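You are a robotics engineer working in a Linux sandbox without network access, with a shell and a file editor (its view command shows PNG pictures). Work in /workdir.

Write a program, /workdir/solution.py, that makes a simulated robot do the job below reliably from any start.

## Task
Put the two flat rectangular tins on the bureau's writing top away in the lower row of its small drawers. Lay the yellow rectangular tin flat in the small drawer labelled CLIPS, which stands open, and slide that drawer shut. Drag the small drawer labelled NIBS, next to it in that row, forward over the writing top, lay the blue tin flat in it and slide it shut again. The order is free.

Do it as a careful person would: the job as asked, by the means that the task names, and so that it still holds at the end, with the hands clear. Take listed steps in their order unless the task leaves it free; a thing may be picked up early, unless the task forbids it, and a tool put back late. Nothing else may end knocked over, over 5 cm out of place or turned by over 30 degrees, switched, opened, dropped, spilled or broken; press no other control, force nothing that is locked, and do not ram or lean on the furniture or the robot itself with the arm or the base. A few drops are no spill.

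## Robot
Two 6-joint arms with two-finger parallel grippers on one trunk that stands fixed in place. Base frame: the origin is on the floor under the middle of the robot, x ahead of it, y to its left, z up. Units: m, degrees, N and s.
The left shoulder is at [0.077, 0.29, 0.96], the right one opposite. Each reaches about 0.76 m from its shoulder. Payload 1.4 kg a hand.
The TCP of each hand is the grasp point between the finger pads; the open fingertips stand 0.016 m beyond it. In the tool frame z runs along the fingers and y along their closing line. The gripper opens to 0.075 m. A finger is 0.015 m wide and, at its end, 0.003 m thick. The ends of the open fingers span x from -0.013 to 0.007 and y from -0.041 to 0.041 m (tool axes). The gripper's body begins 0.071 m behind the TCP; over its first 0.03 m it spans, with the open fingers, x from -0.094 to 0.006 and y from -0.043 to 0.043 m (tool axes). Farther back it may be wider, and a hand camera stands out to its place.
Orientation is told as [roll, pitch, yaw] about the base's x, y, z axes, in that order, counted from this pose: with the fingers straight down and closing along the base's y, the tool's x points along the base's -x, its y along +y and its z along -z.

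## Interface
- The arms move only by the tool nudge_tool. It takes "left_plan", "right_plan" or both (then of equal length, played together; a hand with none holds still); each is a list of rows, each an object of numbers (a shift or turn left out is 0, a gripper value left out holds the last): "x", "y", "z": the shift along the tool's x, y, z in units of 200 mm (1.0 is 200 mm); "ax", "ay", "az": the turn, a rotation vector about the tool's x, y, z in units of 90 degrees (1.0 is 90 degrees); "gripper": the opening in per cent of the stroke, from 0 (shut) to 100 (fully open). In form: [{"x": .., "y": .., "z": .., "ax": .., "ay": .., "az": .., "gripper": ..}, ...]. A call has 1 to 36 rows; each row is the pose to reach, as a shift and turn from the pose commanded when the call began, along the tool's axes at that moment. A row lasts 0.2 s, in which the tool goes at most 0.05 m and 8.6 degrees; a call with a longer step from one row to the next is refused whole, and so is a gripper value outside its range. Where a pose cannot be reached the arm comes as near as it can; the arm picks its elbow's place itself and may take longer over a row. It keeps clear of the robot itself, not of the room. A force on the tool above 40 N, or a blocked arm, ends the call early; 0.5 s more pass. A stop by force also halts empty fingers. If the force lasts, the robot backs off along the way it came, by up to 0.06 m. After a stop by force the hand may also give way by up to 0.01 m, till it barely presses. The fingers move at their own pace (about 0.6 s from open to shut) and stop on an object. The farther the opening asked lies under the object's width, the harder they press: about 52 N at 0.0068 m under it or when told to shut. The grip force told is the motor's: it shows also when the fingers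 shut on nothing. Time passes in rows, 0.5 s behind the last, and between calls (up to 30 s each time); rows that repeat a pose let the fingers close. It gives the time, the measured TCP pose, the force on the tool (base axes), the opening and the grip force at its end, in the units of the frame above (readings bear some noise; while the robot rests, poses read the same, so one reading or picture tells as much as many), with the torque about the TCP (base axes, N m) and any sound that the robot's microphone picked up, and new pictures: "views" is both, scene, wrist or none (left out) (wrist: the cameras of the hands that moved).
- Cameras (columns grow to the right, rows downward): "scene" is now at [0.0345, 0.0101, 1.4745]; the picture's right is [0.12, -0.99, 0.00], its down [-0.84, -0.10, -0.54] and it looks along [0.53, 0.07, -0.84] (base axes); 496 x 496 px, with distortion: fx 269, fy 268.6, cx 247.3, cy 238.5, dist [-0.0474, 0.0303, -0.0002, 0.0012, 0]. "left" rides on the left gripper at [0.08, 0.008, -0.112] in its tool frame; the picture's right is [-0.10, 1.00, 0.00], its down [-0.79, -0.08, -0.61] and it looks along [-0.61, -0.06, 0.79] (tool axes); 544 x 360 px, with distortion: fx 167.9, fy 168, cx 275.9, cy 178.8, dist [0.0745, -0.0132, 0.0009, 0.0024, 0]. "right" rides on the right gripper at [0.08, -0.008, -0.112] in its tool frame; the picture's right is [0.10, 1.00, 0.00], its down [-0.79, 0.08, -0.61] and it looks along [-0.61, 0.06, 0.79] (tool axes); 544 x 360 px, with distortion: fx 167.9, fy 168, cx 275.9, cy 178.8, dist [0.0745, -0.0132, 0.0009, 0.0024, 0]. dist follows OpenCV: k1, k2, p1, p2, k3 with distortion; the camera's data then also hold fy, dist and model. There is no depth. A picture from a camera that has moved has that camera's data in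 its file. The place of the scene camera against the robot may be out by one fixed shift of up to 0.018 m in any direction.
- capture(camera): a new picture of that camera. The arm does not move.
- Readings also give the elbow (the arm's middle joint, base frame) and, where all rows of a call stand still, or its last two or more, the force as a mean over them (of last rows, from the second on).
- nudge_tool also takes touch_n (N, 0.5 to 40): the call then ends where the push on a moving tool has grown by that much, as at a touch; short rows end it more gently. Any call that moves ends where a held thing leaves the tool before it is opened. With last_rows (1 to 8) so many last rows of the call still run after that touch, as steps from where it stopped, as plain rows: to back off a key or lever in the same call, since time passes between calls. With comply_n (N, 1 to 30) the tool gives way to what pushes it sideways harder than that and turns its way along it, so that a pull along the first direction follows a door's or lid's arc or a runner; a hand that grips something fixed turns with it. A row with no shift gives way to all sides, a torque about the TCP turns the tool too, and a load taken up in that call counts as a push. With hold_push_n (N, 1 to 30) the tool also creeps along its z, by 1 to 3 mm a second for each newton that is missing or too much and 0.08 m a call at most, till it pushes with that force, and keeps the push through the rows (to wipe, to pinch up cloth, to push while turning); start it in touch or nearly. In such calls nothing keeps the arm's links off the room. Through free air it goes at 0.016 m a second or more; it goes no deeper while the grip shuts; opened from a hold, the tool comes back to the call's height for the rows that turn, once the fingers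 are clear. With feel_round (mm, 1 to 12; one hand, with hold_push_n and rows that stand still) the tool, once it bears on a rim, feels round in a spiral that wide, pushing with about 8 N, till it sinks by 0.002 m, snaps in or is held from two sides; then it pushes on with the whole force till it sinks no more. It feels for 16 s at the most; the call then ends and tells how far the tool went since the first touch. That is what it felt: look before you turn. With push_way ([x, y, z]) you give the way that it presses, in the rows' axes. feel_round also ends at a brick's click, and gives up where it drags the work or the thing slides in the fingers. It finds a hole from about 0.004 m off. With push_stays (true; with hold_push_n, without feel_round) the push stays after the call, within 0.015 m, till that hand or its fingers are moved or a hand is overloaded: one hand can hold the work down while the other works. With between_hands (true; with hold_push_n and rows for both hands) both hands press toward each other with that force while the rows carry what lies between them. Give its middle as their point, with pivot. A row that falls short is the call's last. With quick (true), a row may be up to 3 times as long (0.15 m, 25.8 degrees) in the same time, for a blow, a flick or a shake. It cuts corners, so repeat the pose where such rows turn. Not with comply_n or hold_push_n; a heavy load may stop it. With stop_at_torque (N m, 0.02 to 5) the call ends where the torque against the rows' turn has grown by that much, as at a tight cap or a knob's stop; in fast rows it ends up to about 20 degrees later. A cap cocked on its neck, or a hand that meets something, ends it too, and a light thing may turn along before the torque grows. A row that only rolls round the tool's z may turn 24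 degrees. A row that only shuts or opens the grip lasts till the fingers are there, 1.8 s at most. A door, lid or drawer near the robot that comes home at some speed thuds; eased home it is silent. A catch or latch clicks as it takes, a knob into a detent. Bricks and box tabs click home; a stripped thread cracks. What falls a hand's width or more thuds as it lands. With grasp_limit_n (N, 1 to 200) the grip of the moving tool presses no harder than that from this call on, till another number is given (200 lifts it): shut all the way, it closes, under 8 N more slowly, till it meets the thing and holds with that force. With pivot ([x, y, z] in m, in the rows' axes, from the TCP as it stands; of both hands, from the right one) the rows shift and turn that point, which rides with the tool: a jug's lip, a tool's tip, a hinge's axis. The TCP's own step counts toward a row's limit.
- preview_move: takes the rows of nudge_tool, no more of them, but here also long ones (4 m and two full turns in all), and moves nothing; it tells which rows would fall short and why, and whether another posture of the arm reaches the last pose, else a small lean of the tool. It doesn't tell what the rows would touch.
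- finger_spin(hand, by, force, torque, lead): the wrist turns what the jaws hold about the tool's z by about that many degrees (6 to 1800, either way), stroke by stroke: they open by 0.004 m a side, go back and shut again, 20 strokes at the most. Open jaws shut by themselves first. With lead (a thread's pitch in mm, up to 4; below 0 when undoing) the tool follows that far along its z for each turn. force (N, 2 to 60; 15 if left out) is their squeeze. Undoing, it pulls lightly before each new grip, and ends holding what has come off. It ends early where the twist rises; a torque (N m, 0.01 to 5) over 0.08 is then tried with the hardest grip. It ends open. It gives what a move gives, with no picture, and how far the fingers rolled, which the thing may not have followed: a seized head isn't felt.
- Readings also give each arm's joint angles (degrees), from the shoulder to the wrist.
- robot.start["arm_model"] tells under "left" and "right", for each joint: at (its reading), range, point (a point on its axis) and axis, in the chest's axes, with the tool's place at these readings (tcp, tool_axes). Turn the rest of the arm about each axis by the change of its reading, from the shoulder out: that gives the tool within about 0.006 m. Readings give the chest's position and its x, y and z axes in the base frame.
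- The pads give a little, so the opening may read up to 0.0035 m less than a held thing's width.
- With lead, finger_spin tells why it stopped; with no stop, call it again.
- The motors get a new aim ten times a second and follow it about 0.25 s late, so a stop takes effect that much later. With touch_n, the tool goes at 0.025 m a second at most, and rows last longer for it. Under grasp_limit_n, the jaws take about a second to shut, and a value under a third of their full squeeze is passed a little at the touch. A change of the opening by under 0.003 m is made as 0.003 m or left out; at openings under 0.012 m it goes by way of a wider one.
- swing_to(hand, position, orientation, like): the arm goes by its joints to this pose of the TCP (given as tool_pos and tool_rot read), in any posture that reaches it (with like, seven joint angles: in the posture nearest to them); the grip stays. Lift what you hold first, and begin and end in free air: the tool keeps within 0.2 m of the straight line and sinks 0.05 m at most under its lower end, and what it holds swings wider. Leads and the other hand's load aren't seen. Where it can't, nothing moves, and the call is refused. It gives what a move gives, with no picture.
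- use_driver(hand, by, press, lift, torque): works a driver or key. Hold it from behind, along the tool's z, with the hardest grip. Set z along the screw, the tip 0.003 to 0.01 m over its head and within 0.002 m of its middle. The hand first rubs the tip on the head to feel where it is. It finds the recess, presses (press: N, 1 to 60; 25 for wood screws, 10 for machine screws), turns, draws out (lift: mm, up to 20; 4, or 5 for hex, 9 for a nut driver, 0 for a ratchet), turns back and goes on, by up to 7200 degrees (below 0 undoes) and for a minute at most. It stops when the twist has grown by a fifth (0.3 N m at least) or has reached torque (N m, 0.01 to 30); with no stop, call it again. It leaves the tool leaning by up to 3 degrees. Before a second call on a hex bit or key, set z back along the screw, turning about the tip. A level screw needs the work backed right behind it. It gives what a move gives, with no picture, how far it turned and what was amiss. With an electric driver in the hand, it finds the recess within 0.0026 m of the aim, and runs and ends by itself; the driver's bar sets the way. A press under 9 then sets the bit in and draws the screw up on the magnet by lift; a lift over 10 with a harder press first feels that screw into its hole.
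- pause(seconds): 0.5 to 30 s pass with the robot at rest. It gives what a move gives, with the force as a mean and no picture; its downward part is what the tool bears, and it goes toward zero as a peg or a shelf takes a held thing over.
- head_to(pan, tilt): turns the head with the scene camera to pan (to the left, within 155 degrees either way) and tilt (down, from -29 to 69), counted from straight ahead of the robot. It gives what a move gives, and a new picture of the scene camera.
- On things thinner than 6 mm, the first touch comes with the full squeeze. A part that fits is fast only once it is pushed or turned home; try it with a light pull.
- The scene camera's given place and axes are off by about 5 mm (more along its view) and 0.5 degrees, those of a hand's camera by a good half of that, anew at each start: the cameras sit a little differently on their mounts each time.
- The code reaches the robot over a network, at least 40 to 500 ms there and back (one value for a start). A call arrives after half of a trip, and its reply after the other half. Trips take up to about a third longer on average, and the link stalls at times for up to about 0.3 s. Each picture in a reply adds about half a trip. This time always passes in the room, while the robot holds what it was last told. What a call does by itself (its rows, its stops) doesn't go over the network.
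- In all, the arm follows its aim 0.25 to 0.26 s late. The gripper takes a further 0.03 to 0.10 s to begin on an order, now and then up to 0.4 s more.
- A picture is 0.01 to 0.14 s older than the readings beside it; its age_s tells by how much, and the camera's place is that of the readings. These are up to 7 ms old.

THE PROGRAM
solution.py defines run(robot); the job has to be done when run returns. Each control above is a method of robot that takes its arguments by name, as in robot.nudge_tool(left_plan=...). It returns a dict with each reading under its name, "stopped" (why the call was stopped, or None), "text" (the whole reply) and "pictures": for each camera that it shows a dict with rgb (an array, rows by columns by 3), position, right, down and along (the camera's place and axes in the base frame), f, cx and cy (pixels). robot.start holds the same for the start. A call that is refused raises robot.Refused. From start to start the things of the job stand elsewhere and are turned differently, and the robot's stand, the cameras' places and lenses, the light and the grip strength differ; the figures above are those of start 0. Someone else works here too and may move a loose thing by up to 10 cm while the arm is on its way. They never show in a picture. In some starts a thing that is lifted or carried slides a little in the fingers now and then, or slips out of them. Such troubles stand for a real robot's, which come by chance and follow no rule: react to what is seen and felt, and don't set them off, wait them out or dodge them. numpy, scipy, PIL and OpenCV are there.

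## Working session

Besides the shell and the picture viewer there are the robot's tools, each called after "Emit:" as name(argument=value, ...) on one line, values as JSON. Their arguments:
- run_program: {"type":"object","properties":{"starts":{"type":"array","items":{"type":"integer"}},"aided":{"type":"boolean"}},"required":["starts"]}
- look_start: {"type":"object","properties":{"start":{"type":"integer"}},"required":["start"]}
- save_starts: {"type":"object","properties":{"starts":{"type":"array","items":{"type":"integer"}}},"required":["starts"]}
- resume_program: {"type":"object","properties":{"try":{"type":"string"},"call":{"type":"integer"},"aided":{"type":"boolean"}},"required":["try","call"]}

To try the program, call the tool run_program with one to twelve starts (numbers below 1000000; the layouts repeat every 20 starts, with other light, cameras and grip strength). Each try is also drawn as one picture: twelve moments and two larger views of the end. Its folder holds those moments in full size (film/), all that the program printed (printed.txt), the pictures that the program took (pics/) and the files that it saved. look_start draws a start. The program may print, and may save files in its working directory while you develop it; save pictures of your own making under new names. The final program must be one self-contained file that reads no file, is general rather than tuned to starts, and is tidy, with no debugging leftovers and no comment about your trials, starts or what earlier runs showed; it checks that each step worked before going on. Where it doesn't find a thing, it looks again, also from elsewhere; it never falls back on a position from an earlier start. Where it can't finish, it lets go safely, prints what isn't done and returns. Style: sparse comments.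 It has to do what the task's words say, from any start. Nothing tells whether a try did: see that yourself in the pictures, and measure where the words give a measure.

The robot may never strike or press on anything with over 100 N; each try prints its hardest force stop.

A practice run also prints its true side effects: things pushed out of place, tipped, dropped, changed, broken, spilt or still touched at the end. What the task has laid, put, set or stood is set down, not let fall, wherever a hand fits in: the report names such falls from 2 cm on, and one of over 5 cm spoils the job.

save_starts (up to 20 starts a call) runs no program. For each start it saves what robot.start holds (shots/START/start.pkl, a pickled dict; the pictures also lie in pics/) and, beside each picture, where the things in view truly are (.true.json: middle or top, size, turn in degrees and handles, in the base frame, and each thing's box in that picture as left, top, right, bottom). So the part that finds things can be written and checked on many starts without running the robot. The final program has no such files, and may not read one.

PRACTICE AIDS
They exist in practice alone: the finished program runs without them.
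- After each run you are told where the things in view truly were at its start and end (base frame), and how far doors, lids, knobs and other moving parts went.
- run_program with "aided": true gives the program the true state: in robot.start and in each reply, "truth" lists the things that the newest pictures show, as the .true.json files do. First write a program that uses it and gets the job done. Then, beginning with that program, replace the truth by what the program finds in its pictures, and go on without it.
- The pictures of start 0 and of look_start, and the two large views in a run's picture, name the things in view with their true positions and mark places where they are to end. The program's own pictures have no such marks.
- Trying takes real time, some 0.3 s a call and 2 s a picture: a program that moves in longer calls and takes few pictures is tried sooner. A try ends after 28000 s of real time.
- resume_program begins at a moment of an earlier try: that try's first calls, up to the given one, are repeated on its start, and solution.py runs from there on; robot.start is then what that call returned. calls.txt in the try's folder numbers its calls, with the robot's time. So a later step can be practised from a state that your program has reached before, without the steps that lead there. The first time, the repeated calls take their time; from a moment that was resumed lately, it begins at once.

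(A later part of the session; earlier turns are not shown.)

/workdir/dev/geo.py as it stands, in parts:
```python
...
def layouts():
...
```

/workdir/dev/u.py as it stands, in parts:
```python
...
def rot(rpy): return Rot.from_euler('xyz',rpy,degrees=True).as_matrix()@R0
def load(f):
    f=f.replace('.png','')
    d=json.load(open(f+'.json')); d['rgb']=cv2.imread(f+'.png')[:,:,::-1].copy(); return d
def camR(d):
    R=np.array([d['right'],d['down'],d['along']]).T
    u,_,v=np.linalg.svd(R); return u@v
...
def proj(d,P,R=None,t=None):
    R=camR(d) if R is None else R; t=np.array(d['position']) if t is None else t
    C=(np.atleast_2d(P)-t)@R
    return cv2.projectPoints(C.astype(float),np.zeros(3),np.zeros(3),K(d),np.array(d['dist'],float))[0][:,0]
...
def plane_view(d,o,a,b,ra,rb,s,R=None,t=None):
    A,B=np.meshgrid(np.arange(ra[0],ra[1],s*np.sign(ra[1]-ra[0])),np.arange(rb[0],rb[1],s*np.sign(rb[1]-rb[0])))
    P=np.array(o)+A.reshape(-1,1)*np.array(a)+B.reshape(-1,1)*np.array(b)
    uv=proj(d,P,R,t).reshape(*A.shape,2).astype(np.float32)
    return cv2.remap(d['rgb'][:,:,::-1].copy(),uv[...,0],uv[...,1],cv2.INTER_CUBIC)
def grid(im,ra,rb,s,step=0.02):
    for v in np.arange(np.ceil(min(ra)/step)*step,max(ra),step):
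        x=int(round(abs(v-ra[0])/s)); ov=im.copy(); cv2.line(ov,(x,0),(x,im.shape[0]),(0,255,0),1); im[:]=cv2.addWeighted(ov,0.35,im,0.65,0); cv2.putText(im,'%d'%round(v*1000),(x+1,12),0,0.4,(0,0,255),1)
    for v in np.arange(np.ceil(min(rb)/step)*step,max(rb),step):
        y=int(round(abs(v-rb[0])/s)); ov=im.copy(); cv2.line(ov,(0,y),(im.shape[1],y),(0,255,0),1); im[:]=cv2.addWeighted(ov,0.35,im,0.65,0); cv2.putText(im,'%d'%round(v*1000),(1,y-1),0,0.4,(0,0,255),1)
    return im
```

```bash
cd /workdir; cat runs/005_start0/printed.txt | cut -c1-170
```

```text
d [193. -21. -45.] err [0.2 0.5 5.3] dq [ 0.1 -0.5 -0.4  0.3  0.1  0.2] F [0.1, 0.4, 2.2] None 2.8
d [190.  50. -20.] err [-6.1  1.6  2.5] dq [ 0.3 -1.6  2.2 -0.2  0.   0.2] F [-15.3, -4.9, -2.0] None 5.8
d [0. 0. 0.] err [-5.1  1.6  3.3] dq [ 0.3 -1.5  1.9 -0.2  0.   0.2] F [-7.4, -2.7, -0.4] None 7.7
d [0. 0. 0.] err [-5.   1.5  3.4] dq [ 0.3 -1.5  1.9 -0.2  0.   0.2] F [-8.1, -3.2, -0.9] None 9.7
d [ 0.  0. -4.] err [-4.   1.6  4.8] dq [ 0.3 -1.1  1.   0.3  0.   0.2] F [-4.6, -0.3, 0.8] None 10.9
d [ 0.  0. -4.] err [-2.   2.1  6.9] dq [ 0.3 -0.9  0.2  0.4  0.   0.2] F [7.4, 2.9, 1.6] None 12.1
d [ 0.  0. -4.] err [-0.8  2.6 10.1] dq [ 0.3 -0.8 -0.4  0.5  0.   0.2] F [-0.3, 0.9, 2.5] None 13.2
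d [ 0.  0. -4.] err [-0.9  2.6 10.2] dq [ 0.3 -0.8 -0.5  0.8  0.   0.2] F [0.7, 0.4, 2.2] None 14.4
d [ 0.  0. -4.] err [-0.4  2.8  9. ] dq [ 0.3 -0.4 -1.1  1.1  0.   0.2] F [0.2, -0.2, 2.1] None 15.6
d [0. 0. 4.] err [-0.4  2.8  5.1] dq [ 0.3 -0.3 -0.4  0.4  0.   0.2] F [-3.0, 0.2, 0.2] None 16.9
d [0. 0. 4.] err [-1.2  1.3  1. ] dq [ 0.1 -0.3  0.2  0.1 -0.2  0.2] F [-1.5, -0.4, -1.6] None 18.3
d [0. 0. 4.] err [-1.6  0.9 -2.6] dq [ 0.1 -0.1  0.7 -0.2 -0.2  0.2] F [-5.0, -1.6, -1.3] None 19.4
d [0. 0. 4.] err [-1.5  1.1 -3.9] dq [ 0.1 -0.   0.8 -0.4 -0.2  0.2] F [-4.1, -1.1, -1.7] None 20.6
d [0. 0. 4.] err [-1.6  1.1 -4.2] dq [ 0.1 -0.   0.7 -0.3 -0.2  0.2] F [-3.8, -0.4, -1.9] None 21.8
d [0. 0. 4.] err [-1.4  1.  -4.5] dq [ 0.1 -0.   0.8 -0.4 -0.2  0.2] F [-3.4, -0.6, -0.8] None 22.9
d [  0.   0. -12.] err [-0.2  1.5  2.9] dq [ 0.1 -0.1 -0.3  0.4 -0.2  0.2] F [3.6, 2.4, 1.0] None 24.1
d [ 0.  0. 12.] err [-3.1  0.2 -9.1] dq [ 0.1 -0.   1.5 -0.4 -0.2  0.2] F [-2.6, -0.5, -2.0] None 25.3
d [-4.  0.  0.] err [-0.3  0.5 -9.5] dq [ 0.   1.  -0.4  0.4 -0.2  0.1] F [9.2, 3.1, 0.5] None 26.4
d [-4.  0.  0.] err [ -0.7  -0.1 -10.3] dq [-0.1  1.  -0.3  0.5 -0.3  0.1] F [12.6, 5.0, 1.6] None 27.6
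d [-4.  0.  0.] err [-0.7  0.1 -9.7] dq [-0.1  1.  -0.4  0.5 -0.4 -0. ] F [14.8, 4.5, 0.9] None 28.8
d [-4.  0.  0.] err [ -0.5  -1.3 -10.2] dq [-0.2  1.  -0.3  0.5 -0.5 -0.1] F [8.3, 2.6, 1.1] None 30.0
d [4. 0. 0.] err [-2.7 -1.4 -6.1] dq [-0.2 -0.1  1.  -0.2 -0.4 -0. ] F [-3.6, -1.5, -2.2] None 31.2
d [4. 0. 0.] err [-0.9  0.   6.8] dq [-0.  -1.   0.7 -0.3 -0.3  0.1] F [-6.4, -3.3, 0.0] None 32.4
d [4. 0. 0.] err [-1.4  0.3  4.5] dq [ 0.  -1.   1.1 -0.4 -0.2  0.1] F [-12.4, -4.4, -2.0] None 33.5
d [4. 0. 0.] err [-1.3  1.3  5. ] dq [ 0.1 -1.   1.1 -0.6 -0.1  0.2] F [-8.0, -2.7, -2.6] None 34.7
d [0. 4. 0.] err [0.  0.7 5.7] dq [-0.  -0.5 -0.   0.1 -0.4 -0. ] F [-14.1, -6.3, -2.2] None 36.0
d [0. 4. 0.] err [ 1.7 -2.4  5.9] dq [-0.4 -0.4 -0.4  0.1 -0.6 -0.2] F [-15.9, -6.4, -2.7] None 37.2
d [0. 4. 0.] err [ 0.8 -2.   6.4] dq [-0.3 -0.6  0.   0.1 -0.6 -0.3] F [-15.6, -5.6, -1.9] None 38.4
d [0. 4. 0.] err [ 0.9 -2.4  7.3] dq [-0.3 -0.8  0.2 -0.1 -0.6 -0.3] F [3.8, 0.2, 1.2] None 39.5
d [ 0. -4.  0.] err [-0.6 -0.3  0.7] dq [-0.1 -0.2  0.1  0.1 -0.3 -0.2] F [-1.3, -1.7, -1.1] None 40.7
d [ 0. -4.  0.] err [-1.5  1.  -4.9] dq [ 0.1  0.3  0.1  0.1 -0.1  0.1] F [7.9, 3.4, 1.0] None 41.9
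d [ 0. -4.  0.] err [-0.6  0.9 -6.5] dq [ 0.1  0.8 -0.5  0.5  0.1  0.3] F [13.9, 5.9, 0.4] None 43.1
d [ 0. -4.  0.] err [-0.7  2.3 -8.8] dq [ 0.3  1.4 -1.2  1.   0.2  0.4] F [8.0, 2.7, 1.3] None 44.3
slow/fast
d [-30.   0.  40.] err [ 2.6 -0.8 -7.4] dq [-0.2  1.  -0.3 -0.2 -0.5 -0.2] F [13.3, 3.6, 1.1] None 47.9
d [ 30.   0. -40.] err [-2.9  1.2  4.5] dq [ 0.3 -0.7  0.3  0.6  0.2  0.4] F [-8.3, -1.8, -2.4] None 51.4
d [-30.   0.  40.] err [ 3.2  0.  -8.4] dq [-0.2  1.2 -0.5 -0.4 -0.5 -0.2] F [12.9, 3.8, 0.4] None 53.6
d [ 30.   0. -40.] err [-2.5  0.5  4.5] dq [ 0.2 -0.7  0.1  0.7  0.2  0.3] F [-11.9, -4.2, -1.8] None 55.8
d [-30.   0.  40.] err [ 2.7  0.  -3.5] dq [-0.1  0.8 -0.7 -0.  -0.4 -0.1] F [9.7, 2.8, 1.2] None 57.1
d [ 30.   0. -40.] err [-3.3  2.7  2.4] dq [ 0.4 -0.5  0.3  0.6  0.2  0.3] F [-14.9, -4.8, -2.5] None 58.5
d [-190. -100.   16.] err [ 0.8  0.4 -5.1] dq [ 0.1  1.2 -0.8  0.4  0.4  0.3] F [4.5, 0.7, -0.2] None 61.7
d [ 20.   0. -90.] err [-0.1  1.9  8.2] dq [ 0.3 -0.8 -0.4  0.7  0.5  0.6] F [2.9, 1.1, 1.5] None 63.6
d [ 0.  0. -4.] err [0.8 2.2 8.2] dq [ 0.3 -0.5 -0.8  1.   0.5  0.6] F [-0.2, 0.9, 1.6] None 64.8
d [ 0.  0. -4.] err [2.1 1.8 8.8] dq [ 0.2 -0.5 -1.1  1.   0.5  0.6] F [1.6, 1.4, 2.0] None 65.9
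d [ 0.  0. -4.] err [0.8 1.7 7.1] dq [ 0.3 -0.6 -0.6  0.8  0.5  0.6] F [0.7, 1.6, 1.3] None 67.1
d [0. 0. 4.] err [0.  1.4 2.9] dq [ 0.2 -0.4 -0.1  0.2  0.5  0.6] F [-7.8, -0.9, -1.2] None 68.3
d [0. 0. 4.] err [-1.7  0.9 -0.3] dq [ 0.2 -0.1  0.3  0.2  0.5  0.6] F [-6.7, -0.3, -0.9] None 69.5
d [0. 0. 4.] err [-2.   0.6 -2.2] dq [0.2 0.1 0.3 0.1 0.4 0.6] F [-9.3, -1.7, -1.2] None 70.6
d [0. 0. 4.] err [-2.   0.6 -3.3] dq [0.2 0.2 0.2 0.  0.5 0.6] F [-2.5, 0.8, -1.0] None 71.8
d [-4.  0.  0.] err [-0.2  0.8 -4.6] dq [ 0.2  1.1 -0.9  0.6  0.5  0.5] F [4.3, 1.1, -0.9] None 72.9
d [-4.  0.  0.] err [-0.9 -0.4 -4.5] dq [ 0.1  1.  -0.9  0.7  0.5  0.4] F [6.3, 1.6, -0.2] None 74.1
d [-4.  0.  0.] err [-0.5 -0.9 -5.1] dq [ 0.   1.2 -0.9  0.8  0.4  0.3] F [8.0, 1.8, 0.1] None 75.3
d [4. 0. 0.] err [-3.6 -1.5 -4.3] dq [0.  0.3 0.4 0.2 0.4 0.3] F [-5.6, -0.9, -1.7] None 76.5
d [4. 0. 0.] err [-0.3 -0.7  3.5] dq [ 0.  -0.7  0.3 -0.1  0.4  0.3] F [-6.0, -0.1, 0.3] None 77.6
d [4. 0. 0.] err [-1.2 -0.3  3.1] dq [ 0.1 -0.8  0.6 -0.1  0.4  0.4] F [-7.0, -1.9, 0.0] None 78.8
d [4. 0. 0.] err [-2.3  0.5  3.1] dq [ 0.2 -1.   1.  -0.2  0.4  0.5] F [-11.3, -1.3, -1.0] None 80.0
d [0. 4. 0.] err [-0.2 -1.1  3.7] dq [-0.  -0.6  0.3 -0.   0.4  0.2] F [0.5, 0.4, 0.0] None 81.2
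d [0. 4. 0.] err [-0.4 -4.5  3.6] dq [-0.4 -0.7  0.5 -0.   0.3 -0.2] F [-5.6, -2.2, -0.1] None 82.3
d [0. 4. 0.] err [ 0.7 -4.2  3.6] dq [-0.5 -0.5  0.1  0.2  0.2 -0.4] F [-6.9, -2.8, -0.7] None 83.5
d [ 0. -4.  0.] err [ 1.2 -2.3  3.9] dq [-0.2 -0.2 -0.4  0.4  0.2  0.1] F [-7.1, -0.6, -0.5] None 84.8
d [ 0. -4.  0.] err [0.5 0.7 3. ] dq [ 0.2 -0.1 -0.6  0.5  0.3  0.4] F [2.5, 1.5, 1.4] None 85.9
d [ 0. -4.  0.] err [-0.2  0.1  0.8] dq [ 0.1  0.1 -0.4  0.5  0.4  0.5] F [7.9, 3.0, -0.5] None 87.1
d [ 0. -4.  0.] err [-0.6 -0.3 -0.7] dq [ 0.1  0.3 -0.5  0.5  0.4  0.4] F [4.3, 1.8, 0.6] None 88.3
touch
d [ -4.   4. -44.] err [ 2.  -2.1  5.9] dq [-0.2 -0.6 -0.5  0.6  0.3 -0.1] F [0.2, -0.5, 2.0] None 89.8
d [  0.   0. -50.] err [ 1.4 -2.1 23.4] dq [-0.2 -2.1 -1.9  4.   0.3 -0.1] F [-2.3, -0.7, -0.5] stopped in row 11 (right hand): the force on the tool changed by as much a
clock: 93.0
left_tool_pos: [0.3052, 0.1342, 0.9538]
left_tool_rot: [-0.1, 0.1, 0.0]
left_contact_force: [0.2, -0.5, 0.0]
left_torque: [0.01, 0.02, -0.03]
left_finger_gap: 0.075
left_gripper_force: 0.1
left_joint angles: [29.7, 13.7, 0.0, 95.2, 71.2, 89.8, 29.7]
left_elbow: [0.1322, 0.2589, 1.216]
right_tool_pos: [0.5214, -0.2021, 0.7934]
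right_tool_rot: [-0.3, -14.9, 9.9]
right_contact_force: [-2.3, -0.7, -0.5]
right_torque: [0.01, -0.01, -0.01]
right_finger_gap: 0.075
right_gripper_force: 0.1
right_joint angles: [12.1, 49.0, 0.0, 77.3, 38.8, 90.9, 2.1]
right_elbow: [0.2741, -0.254, 1.1332]
right joints allow a turn about the tool's z of: [120.0, -120.0]
chest position: [0.0, -0.0, 0.96]
chest axes: [[1.0, 0.0, 0.0], [0.0, 1.0, 0.0], [0.0, 0.0, 1.0]]
head pan, tilt: [7.2, 57.4]
stopped in row 11 (right hand): the force on the tool changed by as much as was asked; the commanded pose now l
d [ 0.  0. 50.] err [-5.5 -0.2 -9. ] dq [ 0.1  0.   2.  -1.3  0.   0.1] F [-0.6, -1.3, -3.9] None 94.6
d [ -1.   2. -23.] err [0.  0.2 4.7] dq [ 0.1 -1.2  1.  -0.6  0.2  0.1] F [0.8, -1.0, 1.9] None 96.0
```

```bash
cd /workdir/dev; cat > g4.py <<'E'
from u import *
from geo import layouts
Ls=layouts()
out=[]
for s,z in ((12,.9),(9,.9)):
    d=load(f'../shots/{s}/pics/000_scene'); ra=(.6,-.6); rb=(.35,-.25)
    im=plane_view(d,[0,0,z],[0,1,0],[1,0,0],ra,rb,.0015); im=(255*(im/255.)**0.6).astype(np.uint8)
    out.append(grid(im,ra,rb,.0015,.05))
d=load('../runs/003_start0/pics/004_scene'); L=Ls[0]
ra=(.6,-.6); rb=(.3,-.45)
a=grid(plane_view(d,L['O']+[0,0,.775],[0,1,0],[1,0,0],ra,rb,.0015),ra,rb,.0015,.05)
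rb=(1.45,.7)
b=grid(plane_view(d,L['O'],[0,1,0],[0,0,1],ra,rb,.0015),ra,rb,.0015,.05)
cv2.imwrite('../v.png',np.vstack([np.hstack(out),np.hstack([a[:499],b[:499]])]))
E
python3 g4.py
```

```text
(no output)
```

View /workdir/v.png

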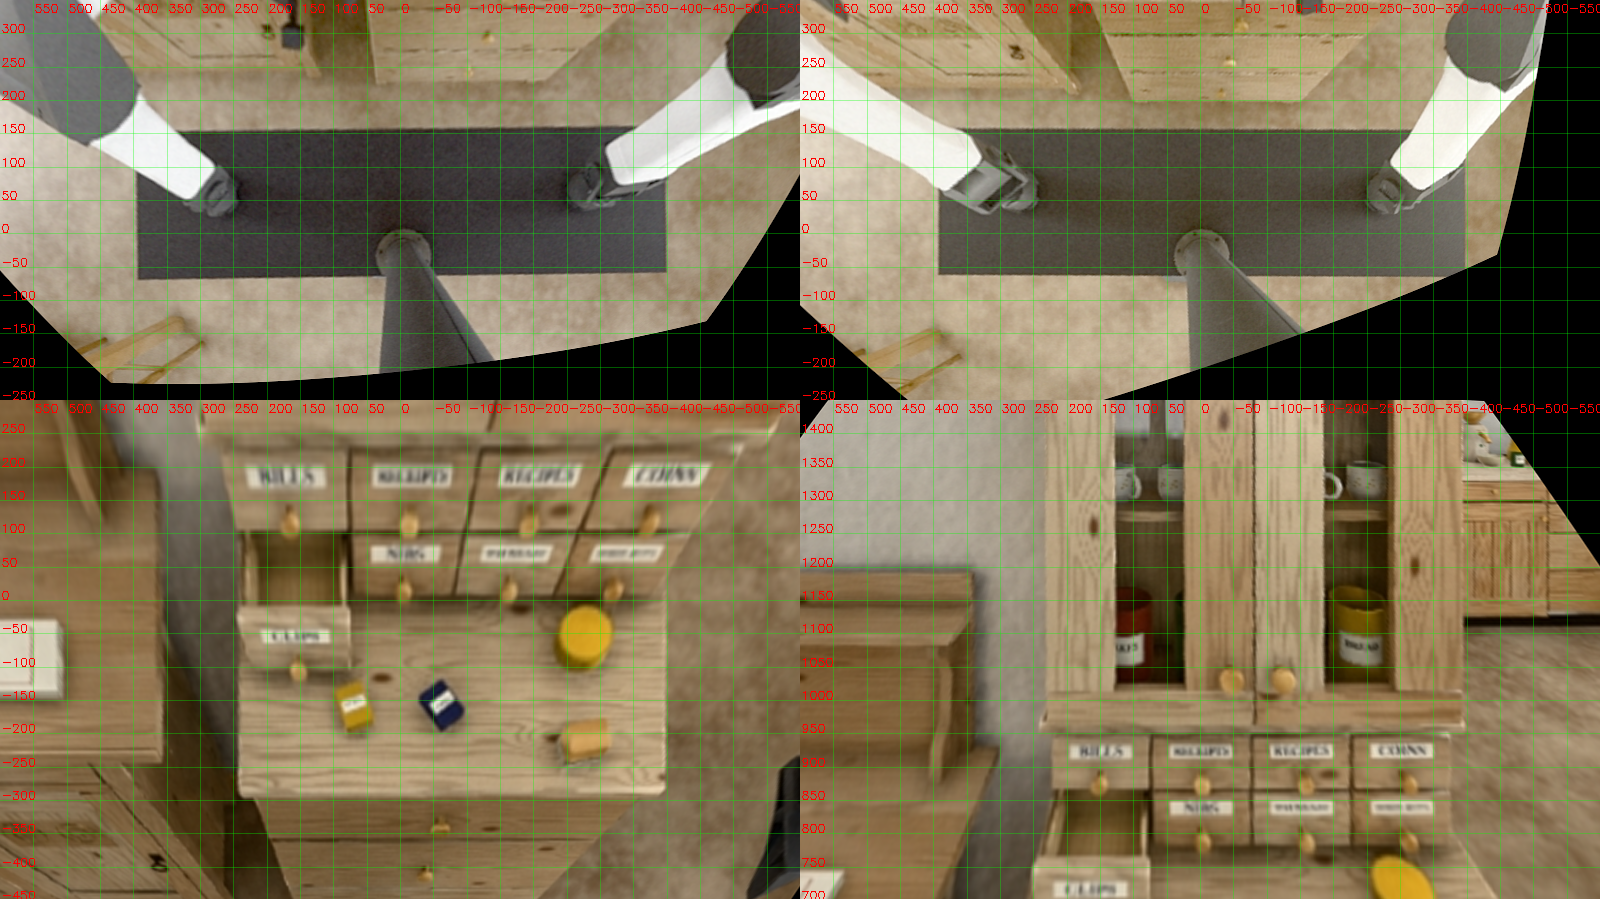

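```bash
cd /workdir/dev; cat > f1.py <<'E'
from u import *
rows=[]
for s in range(20):
    t=[]
    for h in('left','right'):
        d=load(f'../shots/{s}/pics/000_{h}')
        t.append(cv2.resize(d['rgb'][135:205,215:345,::-1],None,fx=3,fy=3,interpolation=cv2.INTER_CUBIC))
        if s<3: 
            r=pickle.load(open(f'../shots/{s}/start.pkl','rb')); R=rot(r[h+'_tool_rot']); print(h,(R.T@(np.array(d['position'])-r[h+'_tool_pos'])).round(4),(R.T@camR(d)).round(3).ravel(),d['f'],d['cx'],d['cy'],d['dist'])
            p=np.array(r[h+'_tool_pos'])
        r=pickle.load(open(f'../shots/{s}/start.pkl','rb')); R=rot(r[h+'_tool_rot']);p=np.array(r[h+'_tool_pos'])
        for uv in proj(d,p+np.array([[x,y,.016] for x in(.007,-.005) for y in(.0375,-.0375)])@R.T):
            cv2.circle(t[-1],tuple(((uv-[215,135]+.5)*3).astype(int)),2,(0,0,255),-1)
    rows.append(t[s%2])
cv2.imwrite('../v.png',np.vstack([np.hstack(rows[i:i+4]) for i in range(0,20,4)]))
E
python3 f1.py
```

```text
left [ 0.0784  0.0091 -0.1108] [-0.096 -0.787 -0.609  0.995 -0.077 -0.059 -0.001 -0.612  0.791] 167.9 275.9 178.8 [0.0745, -0.0132, 0.0009, 0.0024, 0]
right [ 0.081  -0.0084 -0.1121] [ 0.098 -0.787 -0.608  0.995  0.078  0.06   0.    -0.611  0.791] 167.9 275.9 178.8 [0.0745, -0.0132, 0.0009, 0.0024, 0]
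left [ 0.0787  0.0076 -0.111 ] [-0.097 -0.786 -0.611  0.995 -0.077 -0.059 -0.    -0.613  0.79 ] 167.9 275.9 178.8 [0.0745, -0.0132, 0.0009, 0.0024, 0]
right [ 0.0808 -0.0077 -0.112 ] [ 0.099 -0.786 -0.61   0.995  0.078  0.061 -0.001 -0.613  0.79 ] 167.9 275.9 178.8 [0.0745, -0.0132, 0.0009, 0.0024, 0]
left [ 0.0792  0.009  -0.1112] [-0.098 -0.786 -0.61   0.995 -0.077 -0.06   0.    -0.613  0.79 ] 167.9 275.9 178.8 [0.0745, -0.0132, 0.0009, 0.0024, 0]
right [ 0.0807 -0.0083 -0.1117] [ 0.099 -0.786 -0.61   0.995  0.078  0.061  0.    -0.613  0.79 ] 167.9 275.9 178.8 [0.0745, -0.0132, 0.0009, 0.0024, 0]
```

View /workdir/v.png

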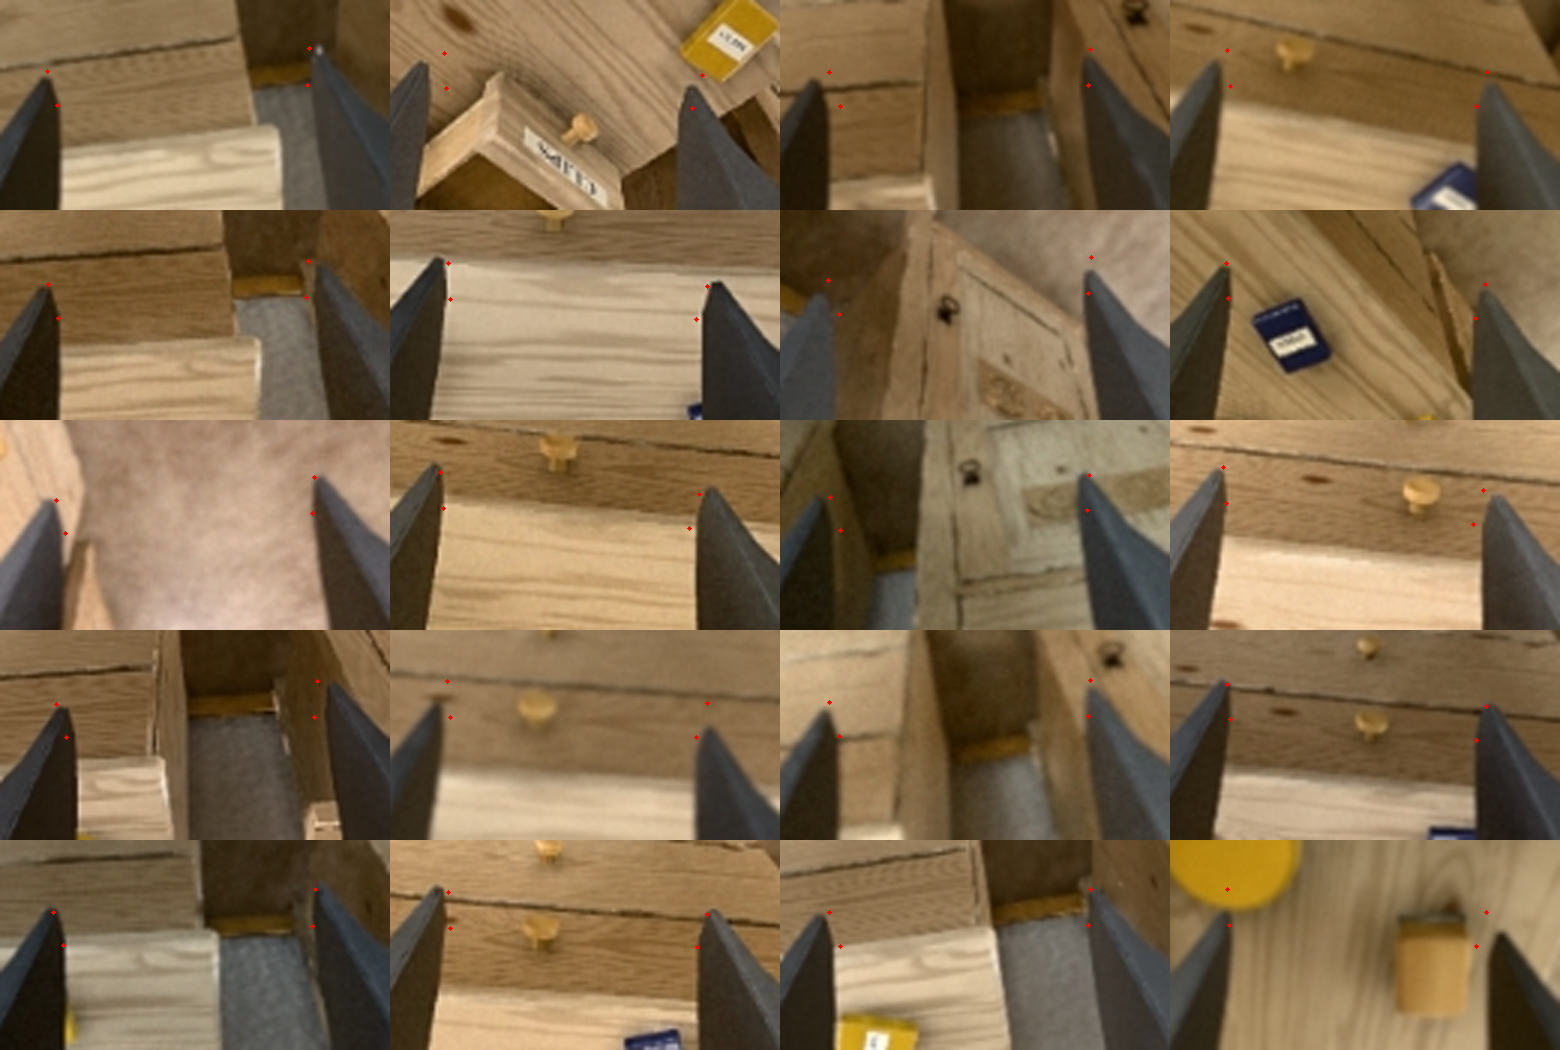

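```bash
cd /workdir/dev; cat > p1_model.py <<'E'
"""Puts the yellow tin away in the CLIPS drawer and the blue tin in the NIBS drawer of the bureau.

The bureau's frame has its origin on the floor under the middle of the shut NIBS front,
x into the bureau, y to the left, z up. Lengths are in metres, angles in degrees.
"""
import cv2
import numpy as np
from scipy.spatial.transform import Rotation

TOP = 0.775
TOP_X, TOP_Y = (-0.285, 0.0), (-0.395, 0.243)
COLUMN = {"CLIPS": 0.15, "NIBS": 0.0}
TRAVEL = 0.112
FLOOR = 0.794
RIM = 0.8645
KNOB_Z = 0.806
LABEL_HALF = (0.0465, 0.0099)
LABEL_Z = (0.8397, 0.9247)
TIN_HALF = np.array([0.030, 0.022, 0.007])

FULL_GAP = 0.075
FINGERS_DOWN = np.diag([-1.0, 1.0, -1.0])
UPPER_ARM, FOREARM, WRIST, ELBOW_STRAIGHT = 0.264, 0.2522, 0.074, 13.76
WRIST_IN_TOOL = np.array([-0.044, 0.0, -0.1663])
JOINT_LOW = np.array([-140.0, -80.0, 27.0, -84.0, 10.0, -113.0])
JOINT_HIGH = np.array([140.0, 110.0, 168.0, 84.0, 170.0, 113.0])
UP = np.array([0.0, 0.0, 1.0])


class Failure(Exception):
    """A step could not be done."""


# ---------------------------------------------------------------- geometry

def turn(axis, angle):
    a = np.radians(np.asarray(angle, float))
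    i, j = [(1, 2), (2, 0), (0, 1)][axis]
    R = np.zeros(a.shape + (3, 3))
    R[..., axis, axis] = 1
    R[..., i, i] = R[..., j, j] = np.cos(a)
    R[..., j, i] = np.sin(a)
    R[..., i, j] = -np.sin(a)
    return R


def pose(position, R):
    position = np.asarray(position, float)
    T = np.zeros(np.broadcast_shapes(position.shape[:-1], R.shape[:-2]) + (4, 4))
    T[..., :3, :3], T[..., :3, 3], T[..., 3, 3] = R, position, 1
    return T


def inverse(T):
    R = np.swapaxes(T[..., :3, :3], -1, -2)
    return pose(-(R @ T[..., :3, 3:])[..., 0], R)


def apply(T, points):
    return points @ np.swapaxes(T[..., :3, :3], -1, -2) + T[..., None, :3, 3]


def shifted(T, shift):
    return pose(T[..., :3, 3] + shift, T[..., :3, :3])


def from_twist(v):
    return pose(v[..., :3], Rotation.from_rotvec(v[..., 3:], degrees=True).as_matrix())


def to_twist(T):
    return np.concatenate([T[..., :3, 3], Rotation.from_matrix(T[..., :3, :3]).as_rotvec(degrees=True)], -1)


def heading(T):
    return np.degrees(np.arctan2(T[..., 1, 0], T[..., 0, 0]))


def tool_pose(position, tilt, yaw, roll=0.0):
    """Fingers leaning from straight down toward the direction yaw."""
    return pose(position, turn(2, yaw) @ turn(1, -np.asarray(tilt)) @ FINGERS_DOWN @ turn(2, roll))


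def line(A, B, count):
    s = np.linspace(0, 1, count + 1)[1:, None]
    return A @ from_twist(to_twist(inverse(A) @ B) * s)


def grid(*axes):
    return [a.ravel() for a in np.meshgrid(*axes, indexing="ij")]


# ---------------------------------------------------------------- the arm's model

def shoulder(side):
    return np.array([0.06, 0.3 * side, 0.96])


def links(side, q):
    """The tool's pose, and the middles of the shoulder, elbow, wrist, roll joint and wrist motor."""
    j1, j2, j3, j4, j5, j6 = np.moveaxis(q, -1, 0)
    plane = turn(2, -side * j1)
    start = shoulder(side) + 0.02 * plane[..., 0]
    elbow = start + UPPER_ARM * (plane @ turn(1, j2))[..., 2]
    wrist = elbow + FOREARM * (plane @ turn(1, j2 + j3 - ELBOW_STRAIGHT))[..., 2]
    last = plane @ turn(1, j2 + j3 + j4)
    centre = wrist + WRIST * last[..., 2]
    R = last @ turn(0, side * (90 - j5)) @ turn(2, -side * j6)
    joints = np.stack([start, elbow, wrist, centre, centre - 0.06 * last[..., 0]], -2)
    return pose(centre - R @ WRIST_IN_TOOL, R), joints


def forward(side, q):
    return links(side, q)[0]


def solve(side, T):
    """Joint angles with the elbow up; beyond its reach the elbow is straight."""
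    R = T[..., :3, :3]
    centre = T[..., :3, 3] + R @ WRIST_IN_TOOL - shoulder(side)
    azimuth = np.degrees(np.arctan2(centre[..., 1], centre[..., 0]))
    local = turn(2, -azimuth) @ R
    pitch = np.arctan2(local[..., 0, 2], local[..., 2, 2]) % (2 * np.pi)
    out = np.hypot(centre[..., 0], centre[..., 1]) - 0.02 - WRIST * np.sin(pitch)
    up = centre[..., 2] - WRIST * np.cos(pitch)
    bend = np.arccos(np.clip((out ** 2 + up ** 2 - UPPER_ARM ** 2 - FOREARM ** 2) / (2 * UPPER_ARM * FOREARM), -1, 1))
    j2 = np.degrees(np.arctan2(out, up) - np.arctan2(FOREARM * np.sin(bend), UPPER_ARM + FOREARM * np.cos(bend)))
    j3 = np.degrees(bend) + ELBOW_STRAIGHT
    rest = turn(1, -np.degrees(pitch)) @ local
    j5 = 90 + side * np.degrees(np.arcsin(np.clip(rest[..., 1, 2], -1, 1)))
    j6 = side * np.degrees(np.arctan2(rest[..., 0, 1], rest[..., 0, 0]))
    return np.stack([-side * azimuth, j2, j3, np.degrees(pitch) - j2 - j3, j5, j6], -1)


def joint_room(q):
    return np.minimum(q - JOINT_LOW, JOINT_HIGH - q).min(-1)


def finger_section(z):
    """The back edge's x and the thickness of a finger at the tool's z; its straight edge is at x = 0.007."""
    back = np.interp(-z, [-0.016, 0.007, 0.027, 0.04, 0.049, 0.055], [-0.006, -0.024, -0.043, -0.058, -0.077, -0.094])
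    return back, np.interp(-z, [-0.016, 0.055], [0.003, 0.027])


def finger_points(gap):
    z = np.array([0.016, 0.008, 0, -0.008, -0.017, -0.026, -0.034, -0.041, -0.048, -0.055, -0.063, -0.07])
    back, thick = finger_section(z)
    return np.vstack([np.c_[x + 0 * z, side * (gap / 2 + y + 0 * z), z]
                      for side in (1, -1) for x in (0.007, back) for y in (0, thick)])


def hand_balls(gap):
    """Balls (x, y, z, radius) in the tool's frame that outline the hand and its camera."""
    plates = np.c_[tuple(grid(np.linspace(0.006, -0.094, 7), np.linspace(-0.043, 0.043, 5), [-0.062, -0.09]))]
    points = np.vstack([finger_points(gap), plates])
    balls = [(-0.044, 0, z, 0.03) for z in (-0.115, -0.14, -0.165)] + [(-0.084, 0, -0.1, 0.013)]
    balls += [(x, 0, -0.117, 0.007) for x in np.arange(-0.005, 0.07, 0.013)] + [(0.085, 0, -0.117, 0.02)]
    return np.vstack([np.c_[points, np.zeros(len(points))], balls])


def arm_balls(joints):
    start, elbow, wrist, centre, motor = np.moveaxis(joints, -2, 0)
    places = [start + (elbow - start) * s for s in (0.35, 0.6, 0.8, 1)]
    places += [elbow + (wrist - elbow) * s for s in (0.25, 0.5, 0.75, 1)]
    places += [centre, motor, motor + (wrist - centre) * 0.45]
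    return np.stack(places, -2), np.array([0.04, 0.04, 0.05, 0.055, 0.05, 0.04, 0.04, 0.045, 0.035, 0.042, 0.042])


def tin_points():
    x, y, z = grid(np.linspace(-1, 1, 7), np.linspace(-1, 1, 5), [-1, 1])
    return np.c_[x, y, z][(abs(x) == 1) | (abs(y) == 1)] * TIN_HALF


def box_distance(points, boxes):
    """Signed distance of each point from the nearest box (x0, x1, y0, y1, z0, z1)."""
    x, y, z = np.moveaxis(points.astype(np.float32), -1, 0)
    best = np.full(x.shape, 1.0, np.float32)
    for x0, x1, y0, y1, z0, z1 in np.asarray(boxes, np.float32):
        a, b, c = np.maximum(x0 - x, x - x1), np.maximum(y0 - y, y - y1), np.maximum(z0 - z, z - z1)
        outside = np.sqrt(np.maximum(a, 0) ** 2 + np.maximum(b, 0) ** 2 + np.maximum(c, 0) ** 2)
        np.minimum(best, outside + np.minimum(np.maximum(a, np.maximum(b, c)), 0), out=best)
    return best


ROBOT_BOXES = [(-0.06, 0.16, -0.4, 0.4, 0.86, 0.9), (-0.075, 0.005, -0.04, 0.04, 0.0, 1.6),
               (0.01, 0.11, 0.25, 0.35, 0.9, 0.99), (0.01, 0.11, -0.35, -0.25, 0.9, 0.99)]
DESK_BOX = (TOP_X[0], 0.2, TOP_Y[0], TOP_Y[1], 0.0, TOP)


def knob_box(y, z, slid=0.0):
    return (-slid - 0.026, -slid, y - 0.011, y + 0.011, z - 0.011, z + 0.011)


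def drawer_boxes(name, slid):
    """Front, two sides and floor."""
    y, x = COLUMN[name], -slid
    return [(x, x + 0.018, y - 0.073, y + 0.073, 0.783, RIM),
            (x, x + 0.15, y - 0.07, y - 0.062, 0.785, 0.85), (x, x + 0.15, y + 0.062, y + 0.07, 0.785, 0.85),
            (x, x + 0.15, y - 0.07, y + 0.07, 0.785, FLOOR)]


def cabinet_boxes():
    """Upper drawers, the other lower ones, the cupboard with its knobs, and the sideboard beside the bureau."""
    boxes = [(0, 0.2, -0.38, 0.23, RIM, 0.96), (0, 0.2, -0.38, -0.075, TOP, 0.87),
             (-0.022, 0.2, -0.395, 0.243, 0.955, 1.8), (-0.054, 0, -0.13, -0.02, 1.04, 1.076),
             (-0.26, 0.2, 0.35, 1.3, 0.0, 0.82), (0.0, 0.2, 0.35, 1.3, 0.8, 1.25)]
    return boxes + [knob_box(y, KNOB_Z + 0.085) for y in (0.15, 0, -0.15, -0.3)] + [knob_box(-0.15, KNOB_Z)]
E
cat > t1.py <<'E'
from p1_model import *
import pickle
d=pickle.load(open('../shots/1/start.pkl','rb'))
rng=np.random.default_rng(0)
for s in (1,-1):
    q=rng.uniform([-100,-20,30,-80,20,-110],[100,80,120,60,160,110],(1000,6)); T=forward(s,q); print(np.median(abs(solve(s,T)-q).max(1)))
print(solve(1,tool_pose([0.6028,0.1999,0.8697],44.7,-44.8)).round(1),[4.7, 42.6, 0.0, 78.9, 21.4, 63.0, -30.9])
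print(solve(-1,tool_pose([0.4488,-0.2,0.9518],19.8,.4)).round(1),[14.7, 19.9, 0.0, 87.2, 53.5, 94.3, 13.6])
E
python3 t1.py
cat > ../solution.py <<'E'
import sys,pickle
sys.path.insert(0,'/workdir/dev')
from p1_model import *
import geo
LAG=np.array([.3,.9,.7,.55,.45,.45]); BIAS=np.array([0,-.05,-.2,-.15,0,0])
def read(r,h): return pose(r[h+'_tool_pos'],Rotation.from_euler('xyz',r[h+'_tool_rot'],degrees=True).as_matrix()@FINGERS_DOWN)
class Arm:
    def __init__(s,robot,h):
        s.robot=robot;s.h=h;s.side=1 if h=='left' else -1; s.T=read(robot.start,h); s.cmd=s.T.copy()
    @property
    def q(s): return solve(s.side,s.T)
    def go(s,q,views='none'):
        q0=s.q; T=forward(s.side,q0+(q-q0)*np.linspace(0,1,21)[:,None]); tw=to_twist(inverse(T[:-1])@T[1:])
        n=int(max(np.linalg.norm(tw[:,:3],axis=1).max()*20/.028,np.linalg.norm(tw[:,3:],axis=1).max()*20/6))+2
        Q=q0+(q-q0)*np.linspace(0,1,n+1)[1:,None]
        o=solve(s.side,s.cmd)-q0; w=np.clip(abs(Q-q0)/.3,0,1)*np.clip(np.arange(1,n+1)/2,0,1)[:,None]
        C=forward(s.side,Q+o+w*(BIAS+LAG*np.sign(q-q0)-o))
        for k in range(0,n,36):
            tw=to_twist(inverse(s.cmd)@C[k:k+36])/([.2]*3+[90]*3)
            r=s.robot.nudge_tool(**{s.h+'_plan':[dict(zip(['x','y','z','ax','ay','az'],map(float,t))) for t in tw]},views=views if k+36>=n else 'none')
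            s.cmd=C[k:k+36][-1]
        s.T=read(r,s.h); np.set_printoptions(suppress=True,linewidth=200)
        print(s.h[0],'dq',(s.q-q).round(1),np.sign(q-q0).astype(int),'err',((s.T-forward(s.side,q))[:3,3]*1000).round(1),r['stopped'] or '')
        r['qdes']=q; r['qprev']=q0; r['hand']=s.h
        return r
def run(robot):
    st=robot.start
    i=int(np.argmin([np.abs(np.array(pickle.load(open(f'/workdir/shots/{i}/start.pkl','rb'))['right_tool_pos'])-st['right_tool_pos']).sum() for i in range(20)]))
    L=geo.layouts()[i]; B=pose(L['O'],L['Rb']); print('layout',i)
    log=[st]; A={h:Arm(robot,h) for h in('left','right')}
    park=np.array([0,-45,140,25,90,0.])
    for a in A.values(): log.append(a.go(park))
    log.append(robot.capture(camera='scene'))
    c=apply(B,np.array([[-.1,.05,.82]]))[0]-[0,0,1.49]
    log.append(robot.head_to(pan=float(np.degrees(np.arctan2(c[1],c[0]))),tilt=float(np.degrees(np.arctan2(-c[2],np.hypot(*c[:2]))))))
    if L['yaw']<-10:
        log.append(A['left'].go(park+[-60,0,0,0,0,0])); log.append(A['right'].go(park+[60,0,0,0,0,0],'both'))
    boxes=[(-.3,0,-.4,.25,0,.81)]+cabinet_boxes()+drawer_boxes('CLIPS',TRAVEL)+drawer_boxes('NIBS',0)
    rng=np.random.default_rng(i); H=hand_balls(.075)
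    def clear(a,q):
        T,J=links(a.side,q); P,r=arm_balls(J); Hp=apply(T,H[:,:3])
        d=(box_distance(apply(inverse(B),np.concatenate([Hp,P],-2)),boxes)-np.r_[H[:,3],r]).min(-1)
        return np.minimum(d,(box_distance(Hp,ROBOT_BOXES)-H[:,3]).min(-1))
    for h,a in A.items():
        if h=='left' and L['yaw']<-10: continue
        n=0;tries=0
        while n<(14 if L['yaw']<-10 else 8) and tries<20000:
            tries+=1
            p=rng.uniform([-.26,-.05,.85],[-.04,.2,.98]); w=apply(B,p[None])[0]-shoulder(a.side); az=np.degrees(np.arctan2(w[1],w[0]))-L['yaw']
            q=solve(a.side,B@tool_pose(p,rng.uniform(15,68),np.clip(az,-45,45)+rng.uniform(-25,25),rng.choice([0,0,0,1])*rng.uniform(-45,45)))
            if joint_room(q)<0 or clear(a,q)<.03 or clear(a,a.q+(q-a.q)*np.linspace(.15,1,15)[:,None]).min()<.02: continue
            log.append(a.go(q,'wrist')); n+=1
        if clear(a,a.q+(park-a.q)*np.linspace(.15,1,15)[:,None]).min()<.01: break
        a.go(park)
    pickle.dump((i,log),open('log.pkl','wb'))
E
```

```text
4.263256414560601e-14
4.263256414560601e-14
[  4.7  42.6  78.8  21.4  63.1 -30.9] [4.7, 42.6, 0.0, 78.9, 21.4, 63.0, -30.9]
[15.  20.1 87.  53.7 94.9 13.7] [14.7, 19.9, 0.0, 87.2, 53.5, 94.3, 13.6]
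```

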